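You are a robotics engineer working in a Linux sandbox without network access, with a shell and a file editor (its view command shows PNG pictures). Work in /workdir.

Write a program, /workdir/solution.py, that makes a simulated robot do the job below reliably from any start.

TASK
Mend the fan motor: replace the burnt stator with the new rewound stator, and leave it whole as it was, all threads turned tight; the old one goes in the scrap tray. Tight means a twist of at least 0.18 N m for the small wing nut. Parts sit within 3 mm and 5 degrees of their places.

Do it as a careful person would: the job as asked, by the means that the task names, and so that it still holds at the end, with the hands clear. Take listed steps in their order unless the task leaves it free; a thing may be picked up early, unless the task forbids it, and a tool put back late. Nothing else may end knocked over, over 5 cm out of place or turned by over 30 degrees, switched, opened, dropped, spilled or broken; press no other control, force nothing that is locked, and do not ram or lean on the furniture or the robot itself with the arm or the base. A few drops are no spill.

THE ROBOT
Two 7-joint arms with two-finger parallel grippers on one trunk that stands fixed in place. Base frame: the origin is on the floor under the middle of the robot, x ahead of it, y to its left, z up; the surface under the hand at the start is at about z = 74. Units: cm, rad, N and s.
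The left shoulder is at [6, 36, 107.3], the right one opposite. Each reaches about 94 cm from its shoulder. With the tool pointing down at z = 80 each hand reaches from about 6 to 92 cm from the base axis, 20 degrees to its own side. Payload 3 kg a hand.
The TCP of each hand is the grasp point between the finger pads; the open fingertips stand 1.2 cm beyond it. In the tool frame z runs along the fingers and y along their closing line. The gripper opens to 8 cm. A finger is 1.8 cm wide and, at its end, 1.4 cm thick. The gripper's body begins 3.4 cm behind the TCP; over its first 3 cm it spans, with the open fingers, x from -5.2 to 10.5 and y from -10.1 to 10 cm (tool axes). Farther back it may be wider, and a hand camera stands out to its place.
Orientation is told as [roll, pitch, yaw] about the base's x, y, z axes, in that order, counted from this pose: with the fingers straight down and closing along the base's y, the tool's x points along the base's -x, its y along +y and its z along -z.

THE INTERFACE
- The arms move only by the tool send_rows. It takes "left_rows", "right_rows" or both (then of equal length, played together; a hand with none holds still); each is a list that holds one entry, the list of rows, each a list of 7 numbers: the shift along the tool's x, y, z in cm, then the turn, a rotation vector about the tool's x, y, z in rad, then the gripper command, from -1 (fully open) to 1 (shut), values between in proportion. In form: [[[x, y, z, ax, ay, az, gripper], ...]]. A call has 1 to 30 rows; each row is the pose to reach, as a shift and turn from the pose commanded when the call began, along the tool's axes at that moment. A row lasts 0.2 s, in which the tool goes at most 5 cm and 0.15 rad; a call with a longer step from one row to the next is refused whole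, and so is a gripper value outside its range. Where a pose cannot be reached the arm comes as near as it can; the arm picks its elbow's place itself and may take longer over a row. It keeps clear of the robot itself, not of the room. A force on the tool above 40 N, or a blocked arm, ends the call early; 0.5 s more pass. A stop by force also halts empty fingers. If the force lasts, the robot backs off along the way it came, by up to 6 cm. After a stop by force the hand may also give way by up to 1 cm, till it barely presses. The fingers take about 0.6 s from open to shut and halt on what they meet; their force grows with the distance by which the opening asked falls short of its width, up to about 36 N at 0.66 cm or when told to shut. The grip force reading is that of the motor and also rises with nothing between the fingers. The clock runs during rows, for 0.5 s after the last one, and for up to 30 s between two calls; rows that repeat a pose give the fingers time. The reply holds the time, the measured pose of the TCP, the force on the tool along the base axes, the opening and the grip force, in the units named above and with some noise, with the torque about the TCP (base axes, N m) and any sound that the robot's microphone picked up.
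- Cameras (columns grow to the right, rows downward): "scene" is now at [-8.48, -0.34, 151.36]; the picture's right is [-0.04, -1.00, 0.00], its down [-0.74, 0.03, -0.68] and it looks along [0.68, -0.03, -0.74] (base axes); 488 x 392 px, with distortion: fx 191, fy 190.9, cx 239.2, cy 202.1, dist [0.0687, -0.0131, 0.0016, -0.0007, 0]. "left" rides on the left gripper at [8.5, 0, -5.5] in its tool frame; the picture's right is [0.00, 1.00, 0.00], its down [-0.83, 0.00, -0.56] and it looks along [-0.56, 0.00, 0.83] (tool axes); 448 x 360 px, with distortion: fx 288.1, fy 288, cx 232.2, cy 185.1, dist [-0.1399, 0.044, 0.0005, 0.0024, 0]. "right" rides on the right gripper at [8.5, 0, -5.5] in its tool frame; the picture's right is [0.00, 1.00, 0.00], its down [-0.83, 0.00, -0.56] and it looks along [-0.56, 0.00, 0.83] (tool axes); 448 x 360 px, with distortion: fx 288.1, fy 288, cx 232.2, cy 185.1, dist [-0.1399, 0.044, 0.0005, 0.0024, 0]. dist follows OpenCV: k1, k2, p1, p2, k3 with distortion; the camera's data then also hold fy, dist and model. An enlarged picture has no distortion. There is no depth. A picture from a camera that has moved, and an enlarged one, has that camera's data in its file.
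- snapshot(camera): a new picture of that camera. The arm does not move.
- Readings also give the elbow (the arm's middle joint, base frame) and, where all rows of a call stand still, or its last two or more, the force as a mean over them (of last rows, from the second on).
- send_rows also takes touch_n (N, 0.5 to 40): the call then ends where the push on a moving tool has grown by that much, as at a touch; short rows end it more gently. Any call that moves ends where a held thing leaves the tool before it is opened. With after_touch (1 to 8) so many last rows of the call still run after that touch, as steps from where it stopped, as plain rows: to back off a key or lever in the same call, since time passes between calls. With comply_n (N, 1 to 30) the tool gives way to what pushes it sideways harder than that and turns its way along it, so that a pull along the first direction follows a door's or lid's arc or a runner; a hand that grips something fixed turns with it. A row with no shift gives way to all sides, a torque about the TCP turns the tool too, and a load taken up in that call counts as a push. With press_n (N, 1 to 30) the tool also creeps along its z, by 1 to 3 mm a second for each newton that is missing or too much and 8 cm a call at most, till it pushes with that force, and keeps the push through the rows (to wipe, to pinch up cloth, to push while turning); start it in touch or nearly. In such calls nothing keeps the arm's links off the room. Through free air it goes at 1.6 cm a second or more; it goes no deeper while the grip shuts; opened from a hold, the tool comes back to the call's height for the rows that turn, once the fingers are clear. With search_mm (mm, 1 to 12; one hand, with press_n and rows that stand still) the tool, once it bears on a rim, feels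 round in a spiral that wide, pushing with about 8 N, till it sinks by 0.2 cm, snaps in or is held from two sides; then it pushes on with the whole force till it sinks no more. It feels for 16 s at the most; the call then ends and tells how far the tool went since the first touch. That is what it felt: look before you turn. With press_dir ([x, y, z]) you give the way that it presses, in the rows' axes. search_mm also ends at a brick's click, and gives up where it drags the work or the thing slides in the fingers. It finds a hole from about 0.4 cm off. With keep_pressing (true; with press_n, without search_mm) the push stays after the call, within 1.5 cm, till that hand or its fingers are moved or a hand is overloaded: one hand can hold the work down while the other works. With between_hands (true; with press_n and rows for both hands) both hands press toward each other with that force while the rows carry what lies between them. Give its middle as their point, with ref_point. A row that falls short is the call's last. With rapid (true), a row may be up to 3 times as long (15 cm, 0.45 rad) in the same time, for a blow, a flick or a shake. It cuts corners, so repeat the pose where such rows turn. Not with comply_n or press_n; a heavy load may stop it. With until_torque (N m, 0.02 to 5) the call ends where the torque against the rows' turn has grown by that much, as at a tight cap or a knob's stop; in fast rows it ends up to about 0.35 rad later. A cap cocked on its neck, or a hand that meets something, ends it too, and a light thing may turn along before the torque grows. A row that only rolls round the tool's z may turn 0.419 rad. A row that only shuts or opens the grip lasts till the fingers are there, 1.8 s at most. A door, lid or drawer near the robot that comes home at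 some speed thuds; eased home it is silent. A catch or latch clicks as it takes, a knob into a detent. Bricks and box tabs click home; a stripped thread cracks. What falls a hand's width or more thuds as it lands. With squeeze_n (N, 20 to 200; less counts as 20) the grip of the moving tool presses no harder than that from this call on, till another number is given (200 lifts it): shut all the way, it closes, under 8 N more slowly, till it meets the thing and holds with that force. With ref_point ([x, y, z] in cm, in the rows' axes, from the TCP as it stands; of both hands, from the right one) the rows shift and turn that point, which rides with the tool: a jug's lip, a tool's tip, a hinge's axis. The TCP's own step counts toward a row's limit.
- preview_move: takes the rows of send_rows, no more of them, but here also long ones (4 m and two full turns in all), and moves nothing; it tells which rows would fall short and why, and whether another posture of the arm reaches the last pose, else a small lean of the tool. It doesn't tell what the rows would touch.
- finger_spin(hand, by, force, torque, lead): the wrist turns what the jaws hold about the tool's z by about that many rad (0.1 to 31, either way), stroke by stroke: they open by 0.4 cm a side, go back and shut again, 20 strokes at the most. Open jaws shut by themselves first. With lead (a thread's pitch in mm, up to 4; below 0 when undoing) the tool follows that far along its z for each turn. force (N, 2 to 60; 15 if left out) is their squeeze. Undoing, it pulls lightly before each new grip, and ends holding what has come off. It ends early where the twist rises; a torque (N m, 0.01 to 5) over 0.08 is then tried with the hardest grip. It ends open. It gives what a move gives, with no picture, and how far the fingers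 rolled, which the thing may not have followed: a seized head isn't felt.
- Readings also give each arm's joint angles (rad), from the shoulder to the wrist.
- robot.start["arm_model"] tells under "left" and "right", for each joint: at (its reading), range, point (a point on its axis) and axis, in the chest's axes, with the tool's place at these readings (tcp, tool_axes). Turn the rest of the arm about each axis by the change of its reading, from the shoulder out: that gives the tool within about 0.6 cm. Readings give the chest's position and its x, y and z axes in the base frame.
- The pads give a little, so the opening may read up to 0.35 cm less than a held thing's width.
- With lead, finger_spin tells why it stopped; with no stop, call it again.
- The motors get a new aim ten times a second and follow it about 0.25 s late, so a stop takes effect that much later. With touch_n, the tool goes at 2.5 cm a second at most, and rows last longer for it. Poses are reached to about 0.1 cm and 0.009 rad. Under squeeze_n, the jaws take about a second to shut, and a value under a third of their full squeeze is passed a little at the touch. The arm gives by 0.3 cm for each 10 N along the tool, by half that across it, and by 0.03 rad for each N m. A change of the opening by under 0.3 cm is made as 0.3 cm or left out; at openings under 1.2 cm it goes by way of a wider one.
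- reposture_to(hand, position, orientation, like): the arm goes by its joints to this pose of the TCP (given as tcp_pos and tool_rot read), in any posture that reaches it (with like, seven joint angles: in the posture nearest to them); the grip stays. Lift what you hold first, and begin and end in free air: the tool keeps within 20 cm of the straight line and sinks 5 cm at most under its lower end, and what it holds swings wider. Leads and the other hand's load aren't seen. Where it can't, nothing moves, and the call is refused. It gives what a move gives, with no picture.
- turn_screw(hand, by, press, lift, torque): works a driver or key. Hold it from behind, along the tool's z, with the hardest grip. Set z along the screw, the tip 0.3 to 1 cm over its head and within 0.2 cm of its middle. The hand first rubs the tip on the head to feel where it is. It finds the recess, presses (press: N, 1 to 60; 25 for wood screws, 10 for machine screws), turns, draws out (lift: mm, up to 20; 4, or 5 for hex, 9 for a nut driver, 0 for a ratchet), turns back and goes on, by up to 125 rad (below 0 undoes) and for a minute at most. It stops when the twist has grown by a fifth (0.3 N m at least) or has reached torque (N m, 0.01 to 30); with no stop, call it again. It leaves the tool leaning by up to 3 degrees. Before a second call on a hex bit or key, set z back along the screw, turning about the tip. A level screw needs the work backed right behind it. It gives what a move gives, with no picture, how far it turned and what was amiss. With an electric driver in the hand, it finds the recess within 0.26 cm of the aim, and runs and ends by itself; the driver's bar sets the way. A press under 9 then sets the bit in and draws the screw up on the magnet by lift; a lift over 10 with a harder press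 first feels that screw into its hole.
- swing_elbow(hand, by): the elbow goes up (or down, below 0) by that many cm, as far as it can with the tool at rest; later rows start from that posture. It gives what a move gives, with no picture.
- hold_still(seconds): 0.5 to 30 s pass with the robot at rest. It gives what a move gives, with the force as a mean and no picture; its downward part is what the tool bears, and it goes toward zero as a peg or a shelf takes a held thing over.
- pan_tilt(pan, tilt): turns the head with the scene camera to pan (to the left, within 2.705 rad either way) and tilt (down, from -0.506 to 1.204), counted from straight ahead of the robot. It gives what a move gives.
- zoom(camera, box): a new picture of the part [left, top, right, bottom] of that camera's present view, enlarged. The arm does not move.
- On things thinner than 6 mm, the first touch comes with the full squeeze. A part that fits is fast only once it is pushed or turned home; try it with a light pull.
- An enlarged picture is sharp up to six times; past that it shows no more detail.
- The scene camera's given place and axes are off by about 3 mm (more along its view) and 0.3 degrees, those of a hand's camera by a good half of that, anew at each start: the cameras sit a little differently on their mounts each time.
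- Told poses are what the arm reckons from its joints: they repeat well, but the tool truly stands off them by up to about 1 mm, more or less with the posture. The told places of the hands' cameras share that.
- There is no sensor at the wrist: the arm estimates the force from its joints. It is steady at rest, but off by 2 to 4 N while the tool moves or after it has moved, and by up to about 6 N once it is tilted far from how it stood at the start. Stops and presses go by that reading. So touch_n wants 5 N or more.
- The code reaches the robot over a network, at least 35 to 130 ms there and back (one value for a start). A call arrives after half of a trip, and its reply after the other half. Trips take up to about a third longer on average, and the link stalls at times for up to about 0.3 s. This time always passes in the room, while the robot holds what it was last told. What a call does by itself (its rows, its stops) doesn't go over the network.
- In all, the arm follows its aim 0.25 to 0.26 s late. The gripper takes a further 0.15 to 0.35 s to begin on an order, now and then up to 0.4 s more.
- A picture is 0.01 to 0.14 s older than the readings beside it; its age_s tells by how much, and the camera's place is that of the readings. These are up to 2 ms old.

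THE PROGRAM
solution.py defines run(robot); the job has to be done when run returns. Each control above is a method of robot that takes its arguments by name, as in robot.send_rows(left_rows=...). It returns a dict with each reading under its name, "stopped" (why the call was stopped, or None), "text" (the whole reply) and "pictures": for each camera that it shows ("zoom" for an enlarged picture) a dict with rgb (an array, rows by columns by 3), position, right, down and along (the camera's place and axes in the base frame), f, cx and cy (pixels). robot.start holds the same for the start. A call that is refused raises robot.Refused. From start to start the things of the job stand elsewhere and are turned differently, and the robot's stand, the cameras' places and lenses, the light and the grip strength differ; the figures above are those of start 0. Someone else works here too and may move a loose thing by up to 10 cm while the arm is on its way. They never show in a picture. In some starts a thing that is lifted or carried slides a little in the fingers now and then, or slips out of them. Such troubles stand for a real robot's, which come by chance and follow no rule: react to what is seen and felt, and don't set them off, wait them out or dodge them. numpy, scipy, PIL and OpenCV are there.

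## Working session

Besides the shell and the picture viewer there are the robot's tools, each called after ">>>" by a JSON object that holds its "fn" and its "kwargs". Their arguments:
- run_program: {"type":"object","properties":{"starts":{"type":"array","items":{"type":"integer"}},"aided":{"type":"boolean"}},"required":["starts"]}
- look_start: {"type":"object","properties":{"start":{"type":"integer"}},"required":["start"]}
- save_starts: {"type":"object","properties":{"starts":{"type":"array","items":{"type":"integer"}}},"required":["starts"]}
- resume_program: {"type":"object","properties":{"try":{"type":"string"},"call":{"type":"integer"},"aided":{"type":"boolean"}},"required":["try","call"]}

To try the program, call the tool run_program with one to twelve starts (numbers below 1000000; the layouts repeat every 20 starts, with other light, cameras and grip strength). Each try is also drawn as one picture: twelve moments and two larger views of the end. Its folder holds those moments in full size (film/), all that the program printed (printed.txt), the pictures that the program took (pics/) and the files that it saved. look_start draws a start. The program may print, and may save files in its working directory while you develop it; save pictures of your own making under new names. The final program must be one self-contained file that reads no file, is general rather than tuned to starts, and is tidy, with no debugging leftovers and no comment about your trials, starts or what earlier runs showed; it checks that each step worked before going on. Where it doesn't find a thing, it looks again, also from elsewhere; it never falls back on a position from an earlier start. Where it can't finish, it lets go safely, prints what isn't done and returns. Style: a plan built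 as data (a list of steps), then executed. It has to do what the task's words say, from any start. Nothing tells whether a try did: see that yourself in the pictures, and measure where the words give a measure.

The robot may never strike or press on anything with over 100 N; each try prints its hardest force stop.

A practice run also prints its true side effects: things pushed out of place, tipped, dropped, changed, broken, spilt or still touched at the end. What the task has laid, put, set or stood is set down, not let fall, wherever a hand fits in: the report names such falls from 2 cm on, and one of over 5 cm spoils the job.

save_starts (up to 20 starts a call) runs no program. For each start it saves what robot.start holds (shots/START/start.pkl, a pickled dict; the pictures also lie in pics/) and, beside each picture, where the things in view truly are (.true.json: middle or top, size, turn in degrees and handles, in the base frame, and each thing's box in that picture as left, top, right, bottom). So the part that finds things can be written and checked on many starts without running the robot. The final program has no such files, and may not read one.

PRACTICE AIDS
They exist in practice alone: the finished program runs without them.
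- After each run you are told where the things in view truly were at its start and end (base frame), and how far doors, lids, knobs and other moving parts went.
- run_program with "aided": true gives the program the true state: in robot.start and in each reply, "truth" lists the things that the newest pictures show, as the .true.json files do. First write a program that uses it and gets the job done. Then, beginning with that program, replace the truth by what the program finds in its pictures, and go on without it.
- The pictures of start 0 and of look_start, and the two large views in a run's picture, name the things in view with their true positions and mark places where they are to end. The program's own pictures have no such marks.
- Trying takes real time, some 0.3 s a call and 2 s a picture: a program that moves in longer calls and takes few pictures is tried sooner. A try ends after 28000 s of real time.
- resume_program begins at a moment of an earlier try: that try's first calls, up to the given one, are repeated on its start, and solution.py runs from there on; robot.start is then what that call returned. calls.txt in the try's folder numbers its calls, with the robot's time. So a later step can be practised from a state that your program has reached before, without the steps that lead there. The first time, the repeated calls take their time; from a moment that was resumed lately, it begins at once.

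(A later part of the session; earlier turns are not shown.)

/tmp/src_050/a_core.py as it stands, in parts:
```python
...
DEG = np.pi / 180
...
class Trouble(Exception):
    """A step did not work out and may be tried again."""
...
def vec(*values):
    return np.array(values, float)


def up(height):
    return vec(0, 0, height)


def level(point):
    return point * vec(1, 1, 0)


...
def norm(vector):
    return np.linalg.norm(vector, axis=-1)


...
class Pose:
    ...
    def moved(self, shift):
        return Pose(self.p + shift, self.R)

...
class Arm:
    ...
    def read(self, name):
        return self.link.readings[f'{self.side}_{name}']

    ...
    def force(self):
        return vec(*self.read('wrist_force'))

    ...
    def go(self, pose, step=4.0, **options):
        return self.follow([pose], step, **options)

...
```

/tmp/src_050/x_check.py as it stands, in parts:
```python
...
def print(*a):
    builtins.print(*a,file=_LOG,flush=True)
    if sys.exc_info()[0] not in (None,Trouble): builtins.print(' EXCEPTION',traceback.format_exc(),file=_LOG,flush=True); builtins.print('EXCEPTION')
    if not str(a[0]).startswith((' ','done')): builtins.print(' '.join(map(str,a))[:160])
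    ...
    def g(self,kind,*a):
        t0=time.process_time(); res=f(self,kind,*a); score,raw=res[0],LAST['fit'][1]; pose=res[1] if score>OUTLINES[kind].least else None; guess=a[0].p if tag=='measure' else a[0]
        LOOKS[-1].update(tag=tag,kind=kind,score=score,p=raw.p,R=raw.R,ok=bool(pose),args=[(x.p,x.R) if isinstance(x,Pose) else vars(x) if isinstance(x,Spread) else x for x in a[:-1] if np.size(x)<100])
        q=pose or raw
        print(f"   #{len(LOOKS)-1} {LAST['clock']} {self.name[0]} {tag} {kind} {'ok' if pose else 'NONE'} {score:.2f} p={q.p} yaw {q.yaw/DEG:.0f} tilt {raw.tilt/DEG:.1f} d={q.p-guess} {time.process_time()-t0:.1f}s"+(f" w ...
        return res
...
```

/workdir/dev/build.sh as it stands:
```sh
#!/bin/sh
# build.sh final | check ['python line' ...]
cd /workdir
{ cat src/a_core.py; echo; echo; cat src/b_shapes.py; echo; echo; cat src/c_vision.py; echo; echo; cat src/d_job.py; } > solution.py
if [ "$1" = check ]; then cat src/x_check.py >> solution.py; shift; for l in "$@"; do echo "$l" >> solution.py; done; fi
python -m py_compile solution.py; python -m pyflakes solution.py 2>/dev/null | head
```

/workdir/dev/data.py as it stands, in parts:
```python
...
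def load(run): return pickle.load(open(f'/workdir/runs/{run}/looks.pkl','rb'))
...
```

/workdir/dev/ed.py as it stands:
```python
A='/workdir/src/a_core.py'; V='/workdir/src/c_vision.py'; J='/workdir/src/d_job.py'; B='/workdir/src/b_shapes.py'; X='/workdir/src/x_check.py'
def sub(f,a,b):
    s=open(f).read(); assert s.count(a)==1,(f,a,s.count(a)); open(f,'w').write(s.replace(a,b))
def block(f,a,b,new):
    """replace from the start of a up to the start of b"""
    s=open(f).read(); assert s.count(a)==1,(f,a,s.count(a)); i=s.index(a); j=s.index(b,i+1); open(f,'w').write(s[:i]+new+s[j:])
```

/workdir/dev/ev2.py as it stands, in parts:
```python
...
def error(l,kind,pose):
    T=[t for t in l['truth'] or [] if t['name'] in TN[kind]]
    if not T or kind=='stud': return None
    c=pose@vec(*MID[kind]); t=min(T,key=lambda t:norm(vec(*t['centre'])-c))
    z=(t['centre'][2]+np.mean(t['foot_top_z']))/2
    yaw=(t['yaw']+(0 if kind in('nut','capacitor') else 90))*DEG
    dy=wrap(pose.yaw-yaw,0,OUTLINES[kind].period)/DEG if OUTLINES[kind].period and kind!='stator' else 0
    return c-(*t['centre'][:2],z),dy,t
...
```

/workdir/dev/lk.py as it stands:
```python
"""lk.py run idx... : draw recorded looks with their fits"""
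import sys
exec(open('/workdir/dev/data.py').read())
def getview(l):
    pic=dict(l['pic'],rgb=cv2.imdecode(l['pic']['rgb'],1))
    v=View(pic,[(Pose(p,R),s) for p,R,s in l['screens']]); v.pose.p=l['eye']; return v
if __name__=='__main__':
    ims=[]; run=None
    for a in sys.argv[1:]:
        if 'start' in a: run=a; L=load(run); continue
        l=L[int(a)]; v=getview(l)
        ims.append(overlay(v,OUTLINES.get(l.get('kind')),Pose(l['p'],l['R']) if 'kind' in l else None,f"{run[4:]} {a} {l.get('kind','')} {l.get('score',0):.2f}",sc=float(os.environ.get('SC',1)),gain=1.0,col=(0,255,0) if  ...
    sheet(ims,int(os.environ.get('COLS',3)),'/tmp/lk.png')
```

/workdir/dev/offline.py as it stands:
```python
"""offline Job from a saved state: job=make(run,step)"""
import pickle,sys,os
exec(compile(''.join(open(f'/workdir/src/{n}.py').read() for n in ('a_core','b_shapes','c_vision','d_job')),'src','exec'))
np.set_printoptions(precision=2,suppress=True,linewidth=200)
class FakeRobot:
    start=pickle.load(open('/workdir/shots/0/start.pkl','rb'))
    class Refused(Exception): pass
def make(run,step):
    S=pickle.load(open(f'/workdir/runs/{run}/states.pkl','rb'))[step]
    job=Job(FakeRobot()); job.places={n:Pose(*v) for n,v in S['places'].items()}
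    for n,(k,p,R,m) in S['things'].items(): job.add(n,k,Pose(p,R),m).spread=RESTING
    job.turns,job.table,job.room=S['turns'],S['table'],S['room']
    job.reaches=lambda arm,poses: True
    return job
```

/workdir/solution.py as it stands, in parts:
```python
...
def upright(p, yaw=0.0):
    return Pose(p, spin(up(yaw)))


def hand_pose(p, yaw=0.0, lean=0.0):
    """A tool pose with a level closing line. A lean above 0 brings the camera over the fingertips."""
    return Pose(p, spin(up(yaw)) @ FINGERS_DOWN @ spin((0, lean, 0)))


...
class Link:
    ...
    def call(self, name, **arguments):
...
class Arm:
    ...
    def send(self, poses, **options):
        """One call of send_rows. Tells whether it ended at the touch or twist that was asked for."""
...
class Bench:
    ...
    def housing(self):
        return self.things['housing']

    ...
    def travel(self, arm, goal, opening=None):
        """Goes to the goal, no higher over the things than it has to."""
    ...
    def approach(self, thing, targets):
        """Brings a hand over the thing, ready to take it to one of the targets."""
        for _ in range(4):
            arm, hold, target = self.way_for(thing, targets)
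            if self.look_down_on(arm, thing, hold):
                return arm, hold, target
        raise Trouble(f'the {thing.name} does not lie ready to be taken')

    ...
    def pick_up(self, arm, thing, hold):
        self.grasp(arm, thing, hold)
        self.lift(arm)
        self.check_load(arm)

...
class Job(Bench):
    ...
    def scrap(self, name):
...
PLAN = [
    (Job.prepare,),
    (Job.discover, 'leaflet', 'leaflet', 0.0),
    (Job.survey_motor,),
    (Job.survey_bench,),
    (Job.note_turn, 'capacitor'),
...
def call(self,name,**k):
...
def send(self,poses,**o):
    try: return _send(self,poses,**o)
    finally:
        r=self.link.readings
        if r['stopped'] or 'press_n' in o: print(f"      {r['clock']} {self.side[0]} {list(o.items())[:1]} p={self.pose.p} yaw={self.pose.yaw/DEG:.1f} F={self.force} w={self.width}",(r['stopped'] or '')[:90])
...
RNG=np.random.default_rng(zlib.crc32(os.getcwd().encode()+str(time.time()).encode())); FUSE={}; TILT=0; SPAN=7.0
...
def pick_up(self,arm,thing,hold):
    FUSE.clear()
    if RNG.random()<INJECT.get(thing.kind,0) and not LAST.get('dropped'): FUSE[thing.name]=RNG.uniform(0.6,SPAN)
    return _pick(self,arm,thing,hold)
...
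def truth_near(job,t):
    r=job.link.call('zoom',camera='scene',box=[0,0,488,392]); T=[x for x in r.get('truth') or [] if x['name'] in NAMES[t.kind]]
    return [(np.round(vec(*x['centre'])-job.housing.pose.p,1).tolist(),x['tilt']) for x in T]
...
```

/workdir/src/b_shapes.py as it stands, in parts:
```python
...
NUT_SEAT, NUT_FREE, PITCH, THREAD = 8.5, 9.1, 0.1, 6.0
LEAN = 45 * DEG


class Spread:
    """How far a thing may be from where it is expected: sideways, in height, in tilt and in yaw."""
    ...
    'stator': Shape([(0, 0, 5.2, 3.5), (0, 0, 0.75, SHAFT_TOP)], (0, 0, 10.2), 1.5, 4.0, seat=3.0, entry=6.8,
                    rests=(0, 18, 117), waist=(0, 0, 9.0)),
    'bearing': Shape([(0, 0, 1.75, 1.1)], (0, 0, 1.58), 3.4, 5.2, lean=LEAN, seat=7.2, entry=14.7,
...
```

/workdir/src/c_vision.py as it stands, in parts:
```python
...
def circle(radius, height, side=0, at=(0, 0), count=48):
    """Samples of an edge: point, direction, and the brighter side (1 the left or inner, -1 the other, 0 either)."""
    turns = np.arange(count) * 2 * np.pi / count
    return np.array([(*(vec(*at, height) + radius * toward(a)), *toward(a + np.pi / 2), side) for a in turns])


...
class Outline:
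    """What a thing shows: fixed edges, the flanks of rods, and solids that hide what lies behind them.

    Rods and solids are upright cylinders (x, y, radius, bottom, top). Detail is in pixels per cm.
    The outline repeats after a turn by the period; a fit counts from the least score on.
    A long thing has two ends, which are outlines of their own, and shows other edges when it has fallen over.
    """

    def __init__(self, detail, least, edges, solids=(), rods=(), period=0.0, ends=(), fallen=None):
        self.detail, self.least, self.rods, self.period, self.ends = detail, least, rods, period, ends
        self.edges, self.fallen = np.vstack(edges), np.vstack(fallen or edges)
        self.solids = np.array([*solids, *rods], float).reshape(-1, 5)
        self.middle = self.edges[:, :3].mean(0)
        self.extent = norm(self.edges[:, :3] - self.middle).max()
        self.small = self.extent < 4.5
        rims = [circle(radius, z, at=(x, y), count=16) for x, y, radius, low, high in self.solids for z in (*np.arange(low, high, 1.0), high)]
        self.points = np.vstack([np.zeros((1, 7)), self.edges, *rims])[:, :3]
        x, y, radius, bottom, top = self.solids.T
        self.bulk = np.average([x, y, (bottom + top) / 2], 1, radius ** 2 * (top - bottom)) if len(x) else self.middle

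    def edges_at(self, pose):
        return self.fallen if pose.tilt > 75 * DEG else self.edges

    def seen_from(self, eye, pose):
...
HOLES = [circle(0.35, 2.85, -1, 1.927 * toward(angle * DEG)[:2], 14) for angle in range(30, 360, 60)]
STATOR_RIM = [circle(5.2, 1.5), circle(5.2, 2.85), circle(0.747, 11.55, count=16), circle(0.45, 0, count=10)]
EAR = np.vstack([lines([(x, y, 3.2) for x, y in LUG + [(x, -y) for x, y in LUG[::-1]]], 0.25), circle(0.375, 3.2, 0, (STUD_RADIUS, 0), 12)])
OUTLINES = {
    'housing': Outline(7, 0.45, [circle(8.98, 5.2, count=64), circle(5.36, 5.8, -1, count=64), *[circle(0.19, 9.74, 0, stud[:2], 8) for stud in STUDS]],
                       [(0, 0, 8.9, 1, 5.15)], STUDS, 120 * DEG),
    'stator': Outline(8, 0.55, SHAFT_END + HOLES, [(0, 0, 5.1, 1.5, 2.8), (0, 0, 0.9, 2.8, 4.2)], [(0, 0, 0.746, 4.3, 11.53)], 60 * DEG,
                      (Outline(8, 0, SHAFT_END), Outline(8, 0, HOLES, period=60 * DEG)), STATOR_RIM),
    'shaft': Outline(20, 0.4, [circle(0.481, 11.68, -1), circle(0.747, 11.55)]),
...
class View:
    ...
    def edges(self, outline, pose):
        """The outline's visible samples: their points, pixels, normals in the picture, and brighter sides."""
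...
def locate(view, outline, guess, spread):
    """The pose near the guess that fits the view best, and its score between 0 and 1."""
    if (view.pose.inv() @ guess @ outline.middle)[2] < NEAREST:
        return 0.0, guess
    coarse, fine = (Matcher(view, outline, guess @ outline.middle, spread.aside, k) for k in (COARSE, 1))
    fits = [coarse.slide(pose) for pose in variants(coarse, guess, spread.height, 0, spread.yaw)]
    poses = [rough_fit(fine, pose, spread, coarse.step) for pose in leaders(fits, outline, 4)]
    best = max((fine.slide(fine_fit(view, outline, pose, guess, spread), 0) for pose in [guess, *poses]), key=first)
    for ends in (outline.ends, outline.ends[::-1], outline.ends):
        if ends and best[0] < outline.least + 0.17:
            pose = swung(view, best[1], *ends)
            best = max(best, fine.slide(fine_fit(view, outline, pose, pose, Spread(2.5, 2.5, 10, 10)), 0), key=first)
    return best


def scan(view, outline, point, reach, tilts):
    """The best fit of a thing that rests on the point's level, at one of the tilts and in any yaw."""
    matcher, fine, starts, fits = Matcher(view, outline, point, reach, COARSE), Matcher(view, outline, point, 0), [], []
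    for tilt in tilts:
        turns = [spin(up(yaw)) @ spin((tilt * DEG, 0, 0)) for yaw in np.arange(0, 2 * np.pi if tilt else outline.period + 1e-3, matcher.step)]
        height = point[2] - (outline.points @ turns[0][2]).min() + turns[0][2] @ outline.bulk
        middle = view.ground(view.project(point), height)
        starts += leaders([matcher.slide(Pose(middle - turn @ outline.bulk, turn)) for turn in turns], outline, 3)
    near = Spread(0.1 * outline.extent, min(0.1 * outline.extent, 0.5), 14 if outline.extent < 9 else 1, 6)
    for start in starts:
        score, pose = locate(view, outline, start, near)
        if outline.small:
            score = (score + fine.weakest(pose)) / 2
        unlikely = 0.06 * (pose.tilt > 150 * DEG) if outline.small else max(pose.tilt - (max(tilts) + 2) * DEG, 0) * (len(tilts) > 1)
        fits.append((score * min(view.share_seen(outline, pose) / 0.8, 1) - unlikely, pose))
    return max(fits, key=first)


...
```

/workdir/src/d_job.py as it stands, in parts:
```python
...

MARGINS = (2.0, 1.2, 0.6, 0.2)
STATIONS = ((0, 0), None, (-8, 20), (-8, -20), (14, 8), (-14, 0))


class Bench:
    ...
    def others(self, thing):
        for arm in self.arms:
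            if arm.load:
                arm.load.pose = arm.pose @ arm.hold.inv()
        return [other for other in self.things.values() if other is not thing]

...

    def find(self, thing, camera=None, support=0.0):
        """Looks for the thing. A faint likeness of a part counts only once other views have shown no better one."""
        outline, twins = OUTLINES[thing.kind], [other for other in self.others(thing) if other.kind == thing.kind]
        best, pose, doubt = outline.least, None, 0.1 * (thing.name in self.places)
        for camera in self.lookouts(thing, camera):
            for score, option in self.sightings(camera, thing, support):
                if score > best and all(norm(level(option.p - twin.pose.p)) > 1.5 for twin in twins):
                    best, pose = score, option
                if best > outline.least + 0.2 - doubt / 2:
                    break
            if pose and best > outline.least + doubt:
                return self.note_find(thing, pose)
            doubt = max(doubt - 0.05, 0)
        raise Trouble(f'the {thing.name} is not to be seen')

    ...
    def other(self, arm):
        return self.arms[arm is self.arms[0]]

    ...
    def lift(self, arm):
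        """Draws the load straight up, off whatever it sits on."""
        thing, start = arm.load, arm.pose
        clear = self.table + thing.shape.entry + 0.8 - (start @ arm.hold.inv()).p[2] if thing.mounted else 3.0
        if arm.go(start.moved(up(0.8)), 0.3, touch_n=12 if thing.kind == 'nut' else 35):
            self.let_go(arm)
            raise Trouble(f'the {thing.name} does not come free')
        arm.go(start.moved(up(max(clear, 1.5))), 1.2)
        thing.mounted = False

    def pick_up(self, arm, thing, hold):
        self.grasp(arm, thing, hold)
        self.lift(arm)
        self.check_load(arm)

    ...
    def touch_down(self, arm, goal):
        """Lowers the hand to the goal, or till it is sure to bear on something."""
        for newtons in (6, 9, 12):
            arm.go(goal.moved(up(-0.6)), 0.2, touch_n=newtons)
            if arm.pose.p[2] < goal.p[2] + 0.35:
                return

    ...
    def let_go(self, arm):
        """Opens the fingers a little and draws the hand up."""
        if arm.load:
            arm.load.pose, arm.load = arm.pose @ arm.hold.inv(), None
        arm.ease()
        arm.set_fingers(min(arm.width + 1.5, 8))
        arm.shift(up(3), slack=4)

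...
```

View /tmp/lk.png

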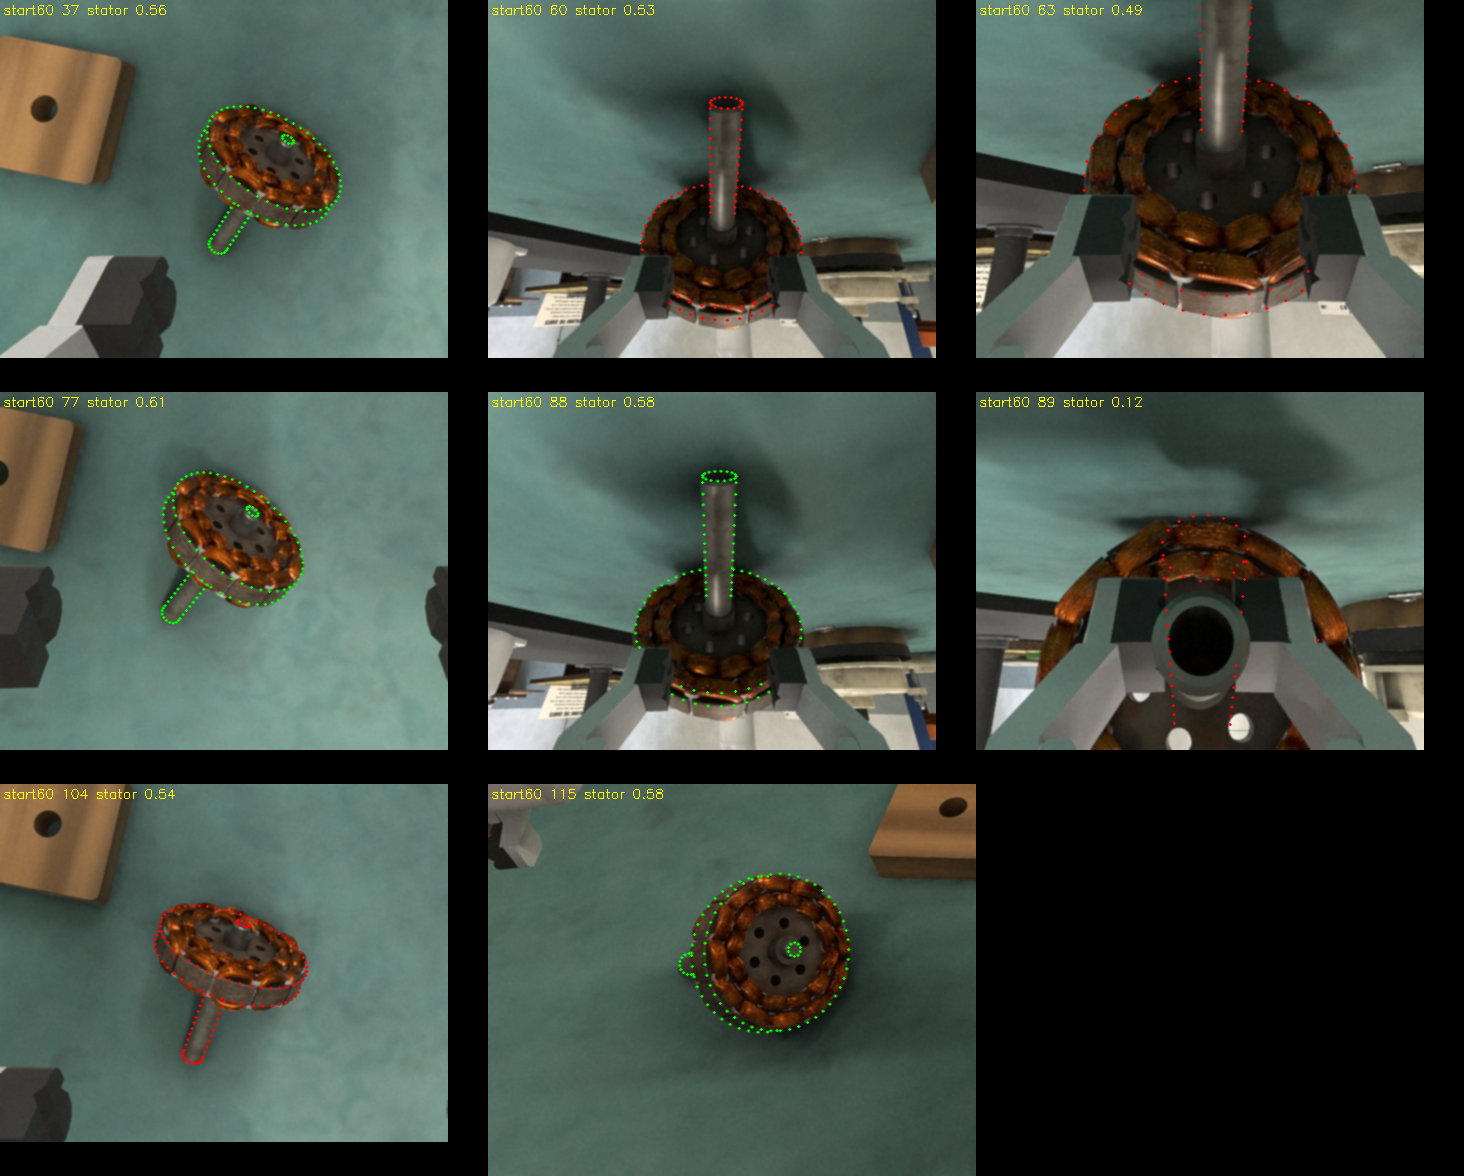

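```bash
cd /workdir && python - <<'EOF'
exec(open('dev/ed.py').read())
sub(V,"""        unlikely = 0.06 * (pose.tilt > 150 * DEG) if outline.small else max(pose.tilt - (max(tilts) + 2) * DEG, 0) * (len(tilts) > 1)
""","""        unlikely = 0.06 * (pose.tilt > 150 * DEG)
""")
sub(V,"    A long thing has two ends, which are outlines of their own, and shows other edges when it has fallen over.\n",
"    A long thing has two ends, which are outlines of their own, and shows other, ragged edges when it has fallen over.\n")
sub(V,"ends=(), fallen=None):","ends=(), fallen=()):")
sub(V,"self.edges, self.fallen = np.vstack(edges), np.vstack(fallen or edges)","self.edges, self.fallen = np.vstack(edges), fallen")
sub(V,"""        return self.fallen if pose.tilt > 75 * DEG else self.edges
""",'''        return np.vstack(self.fallen) if self.fallen and pose.tilt > 75 * DEG else self.edges

    def allowance(self, pose):
        """What is added to the score for ragged edges."""
        return np.interp(abs(pose.tilt / DEG - FALLEN), (2, 9), (0.1, 0)) if self.fallen else 0.0
''')
sub(V,"""Spread(2.5, 2.5, 10, 10)), 0), key=first)
    return best
""","""Spread(2.5, 2.5, 10, 10)), 0), key=first)
    return best[0] + outline.allowance(best[1]), best[1]
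""")
sub(V,", circle(0.747, 11.55, count=16), circle(0.45, 0, count=10)]",", circle(0.747, 11.55, count=16)]")
sub(B,"rests=(0, 18, 117)","rests=(0, 18, FALLEN)")
sub(B,"LEAN = 45 * DEG\n","LEAN = 45 * DEG\nFALLEN = 117    # the tilt, in degrees, of a stator that lies on its side\n")
block(J,"    def find(self, thing, camera=None, support=0.0):","        for camera in self.lookouts",'''    def may_lie(self, thing, pose):
        """Whether the thing can be there: not where its twin is, and on the bench if it is big and has fallen over."""
        outline, twins = OUTLINES[thing.kind], [other.pose for other in self.others(thing) if other.kind == thing.kind]
        if not outline.small and pose.tilt > 75 * DEG and abs((pose @ outline.points)[:, 2].min() - self.table) > 1.5:
            return False
        return all(norm(level(pose @ outline.middle - twin @ outline.middle)) > 0.8 * outline.extent for twin in twins)

    def find(self, thing, camera=None, support=0.0):
        """Looks for the thing. A faint likeness of a part counts only once other views have shown no better one."""
        outline = OUTLINES[thing.kind]
        best, pose, doubt = outline.least, None, 0.1 * (thing.name in self.places)
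''')
sub(J,"if score > best and all(norm(level(option.p - twin.pose.p)) > 1.5 for twin in twins):","if score > best and self.may_lie(thing, option):")
sub(J,"""        arm.go(start.moved(up(max(clear, 1.5))), 1.2)
        thing.mounted = False
""","""        arm.go(start.moved(up(max(clear, 1.5))), 1.2)
        if arm.force[2] < -HEAVIEST:
            self.touch_down(arm, start)
            self.let_go(arm)
            raise Trouble(f'something came up with the {thing.name}')
        thing.mounted = False
""")
sub(J,"MARGINS = (2.0, 1.2, 0.6, 0.2)\n","MARGINS = (2.0, 1.2, 0.6, 0.2)\nHEAVIEST = 18    # N: more than any one part weighs\n")
EOF
python - <<'EOF'
exec(open('/workdir/dev/offline.py').read())
print({k:round(o.extent,2) for k,o in OUTLINES.items()})
EOF
cat > /tmp/p7.py <<'EOF'
exec(open('/workdir/dev/ev2.py').read().split("\nif __name__")[0])
import random
random.seed(1); O=OUTLINES['stator']; good=[]; bad=[]
for run in sys.argv[1:]:
    L=load(run); K=[k for k,l in enumerate(L) if l['tag']=='spot' and l['kind']=='stator' and l['truth'] and (run!='050_start60' or k<130)]
    near=[k for k in K if any('stator' in t['name'] and t['tilt']>75 and norm(level(vec(*t['centre'])-L[k]['args'][0]))<7 for t in L[k]['truth'])]
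    for k in sorted(set(random.sample(K,min(len(K),16))+random.sample(near,min(len(near),7)))):
        l=L[k]; s,p=scan(getview(l),O,*l['args'][:2],(117,)); e=error(l,'stator',p)
        ok=e is not None and norm(e[0])<1.5 and abs(e[2]['tilt']-p.tilt/DEG)<15
        low=(p@O.points)[:,2].min()-74
        if abs(low)<1.5 and p.tilt>75*DEG: (good if ok else bad).append((round(float(s),2),run[4:],k,l['cam'][0],round(p.tilt/DEG),round(float(norm(e[0])),1) if e else 0))
print('good',sorted(g[0] for g in good)); print('errs',sorted(g[5] for g in good)); print('bad',len(bad),sorted(bad,reverse=True)[:10])
EOF
(python /tmp/p7.py 041_start6{0,1,2,3,4} > /tmp/o1 & python /tmp/p7.py 041_start6{5,6,7} 050_start6{0,1} > /tmp/o2; wait; cat /tmp/o1 /tmp/o2)
```

```text
{'housing': np.float64(9.03), 'stator': np.float64(5.06), 'shaft': np.float64(0.75), 'bearing': np.float64(1.75), 'ring': np.float64(1.49), 'cover': np.float64(8.9), 'capacitor': np.float64(4.33), 'nut': np.float64(1.81), 'stud': np.float64(0.76), 'tray': np.float64(11.02), 'leaflet': np.float64(25.5), 'fingers': np.float64(5.04)}
good [0.4, 0.41, 0.42, 0.43, 0.45, 0.52, 0.52, 0.55, 0.56, 0.57, 0.58, 0.6, 0.63, 0.63, 0.65, 0.65, 0.66, 0.66, 0.68, 0.68, 0.69, 0.69, 0.73]
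errs [0.1, 0.1, 0.1, 0.2, 0.2, 0.2, 0.2, 0.3, 0.3, 0.3, 0.4, 0.4, 0.4, 0.5, 0.5, 0.7, 0.8, 0.8, 0.9, 0.9, 1.0, 1.2, 1.3]
bad 55 [(0.55, 'start64', 235, 'l', 118, 3.0), (0.55, 'start64', 227, 'l', 118, 3.3), (0.55, 'start64', 217, 'l', 118, 3.1), (0.55, 'start64', 201, 'l', 119, 2.9), (0.53, 'start64', 223, 'l', 116, 3.3), (0.53, 'start64', 124, 'r', 122, 6.9), (0.52, 'start64', 193, 'l', 118, 3.4), (0.51, 'start64', 34, 's', 119, 4.9), (0.51, 'start61', 532, 's', 116, 8.1), (0.5, 'start64', 142, 'l', 111, 4.1)]
good [0.37, 0.47, 0.5, 0.51, 0.57, 0.6, 0.61, 0.61, 0.61, 0.63, 0.64, 0.65, 0.66, 0.66, 0.66, 0.67, 0.68, 0.69, 0.7, 0.7, 0.7, 0.71, 0.71, 0.71, 0.72, 0.72, 0.72, 0.75, 0.75, 0.77, 0.78, 0.81, 0.81, 0.82, 0.84]
errs [0.1, 0.1, 0.1, 0.1, 0.1, 0.2, 0.2, 0.2, 0.2, 0.2, 0.2, 0.2, 0.2, 0.2, 0.2, 0.2, 0.3, 0.3, 0.3, 0.3, 0.3, 0.3, 0.3, 0.3, 0.3, 0.4, 0.4, 0.4, 0.5, 0.5, 0.8, 0.8, 0.9, 1.1, 1.1]
bad 56 [(0.61, 'start66', 468, 's', 114, 5.3), (0.59, 'start66', 428, 'r', 110, 2.8), (0.59, 'start66', 201, 's', 114, 5.0), (0.54, 'start60', 125, 's', 143, 2.1), (0.48, 'start60', 38, 'l', 115, 18.0), (0.47, 'start67', 213, 's', 118, 14.2), (0.46, 'start67', 447, 's', 112, 5.2), (0.45, 'start60', 66, 'l', 117, 5.3), (0.44, 'start66', 263, 'r', 115, 5.5), (0.44, 'start61', 50, 'l', 120, 18.3)]
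```

```bash
cd /workdir && for r in 60 61 62 63 64 65 66 67; do grep -A8 "INJECTED" runs/041_start$r/log.txt | awk '/INJECTED/{printf "%s", $0; q=1} /truetilt/&&q{print " ->", $NF=="BAD"?$(NF-1):$NF; q=0}'; echo; done | sed -e 's/  */ /g' | cut -c1-200
```

```text
 INJECTED burnt stator row 0 of 2 [ 0.21 0.06 21.34] -> 12
 INJECTED burnt stator row 15 of 17 [-0.08 0.01 21.35] -> 13
 INJECTED burnt stator row 3 of 4 [-0.09 0. 18.02] -> 17
 INJECTED burnt stator row 1 of 17 [ 3.7 -24.23 15.06] -> 22
 INJECTED burnt stator row 1 of 2 [ 0.04 -0.03 21.35] -> 0
 INJECTED burnt stator row 12 of 17 [ 0.46 -2.9 21.13] -> 0

 INJECTED burnt stator row 7 of 17 [ 3.36 -19.45 17.17] -> 0
 INJECTED burnt stator row 9 of 17 [ 1.36 -8.77 21.16] -> 43
 INJECTED burnt stator row 2 of 17 [ 1.52 -9.69 21.19] -> 117

 INJECTED burnt stator row 1 of 2 [ 0.1 -0.15 21.21] -> 19
 INJECTED burnt stator row 16 of 17 [-0.08 0.02 21.33] -> 19
 INJECTED burnt stator row 3 of 17 [ 1.74 -11.54 21.23] -> 117

 INJECTED burnt stator row 3 of 17 [ 2.09 -11.59 21.23] -> 117

 INJECTED burnt stator row 14 of 17 [ 5. -32.06 14.99] -> 0
 INJECTED burnt stator row 9 of 17 [ 1.45 -8.77 21.29] -> 45
 INJECTED burnt stator row 5 of 17 [ 2.51 -15.52 20.38] -> 43

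 INJECTED burnt stator row 9 of 17 [ 3.64 -22.37 15.95] -> 0
 INJECTED burnt stator row 0 of 19 [ 4.62 -30.27 14.62] -> 0
 INJECTED burnt stator row 3 of 19 [ 1.29 -8.01 21.33] -> 117

 INJECTED burnt stator row 9 of 17 [ 3.65 -23.37 16.09] -> 0
 INJECTED burnt stator row 0 of 17 [ 4.27 -26.79 14.72] -> 0
 INJECTED burnt stator row 4 of 17 [ 2.1 -13.34 21.19] -> 117

 INJECTED burnt stator row 1 of 2 [-0.04 -0.44 21.28] -> 18
 INJECTED burnt stator row 3 of 17 [ 3.32 -20.15 15.69] -> 0
 INJECTED burnt stator row 2 of 16 [ 1.48 -11.5 21.64] -> 117
```

```bash
cd /workdir && cat > dev/fall.py <<'EOF'
def fall(job,name):
    t=job.things[name]
    if LAST['dropped']: return job.scrap(name)
    LAST['dropped']=True
    arm,hold,_=job.approach(t,lambda t:[(0.0,upright(job.housing.pose.p+up(6),a*DEG)) for a in range(0,360,15)]); job.pick_up(arm,t,hold)
    C=job.housing.pose.p; d=level(job.things['tray'].pose.p-C); d/=norm(d)
    start=hand_pose(C+up(21.3),arm.pose.yaw); job.travel(arm,start)
    rows=arm.rows([start.moved(d*k) for k in (2,4,6,8,10,12,13,13,13,13)]); k=RNG.choice([1,2,2,3])
    for row in rows[f'{arm.side}_rows'][0][k:]: row[6]=1-2.5/4
    job.link.call('send_rows',**rows); job.link.call('hold_still',seconds=1.5); print(f' INJECTED {name} row {k}',truth_near(job,t))
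    arm.send([arm.pose]*2)
    raise Trouble('not dropped')
def quiet(job,name):
    LAST['dropped']=True; job.scrap(name)
STEPS=PLAN[:15]+[(quiet,'burnt stator')]+[(fall,'burnt stator')]*3+PLAN[16:24]
EOF
dev/build.sh check 'LIMIT=2600' "INJECT={'stator':1.0,'cover':1.0}" "SPAN=4.2" && cat dev/fall.py >> solution.py && python -m py_compile solution.py
```

```text
(no output)
```

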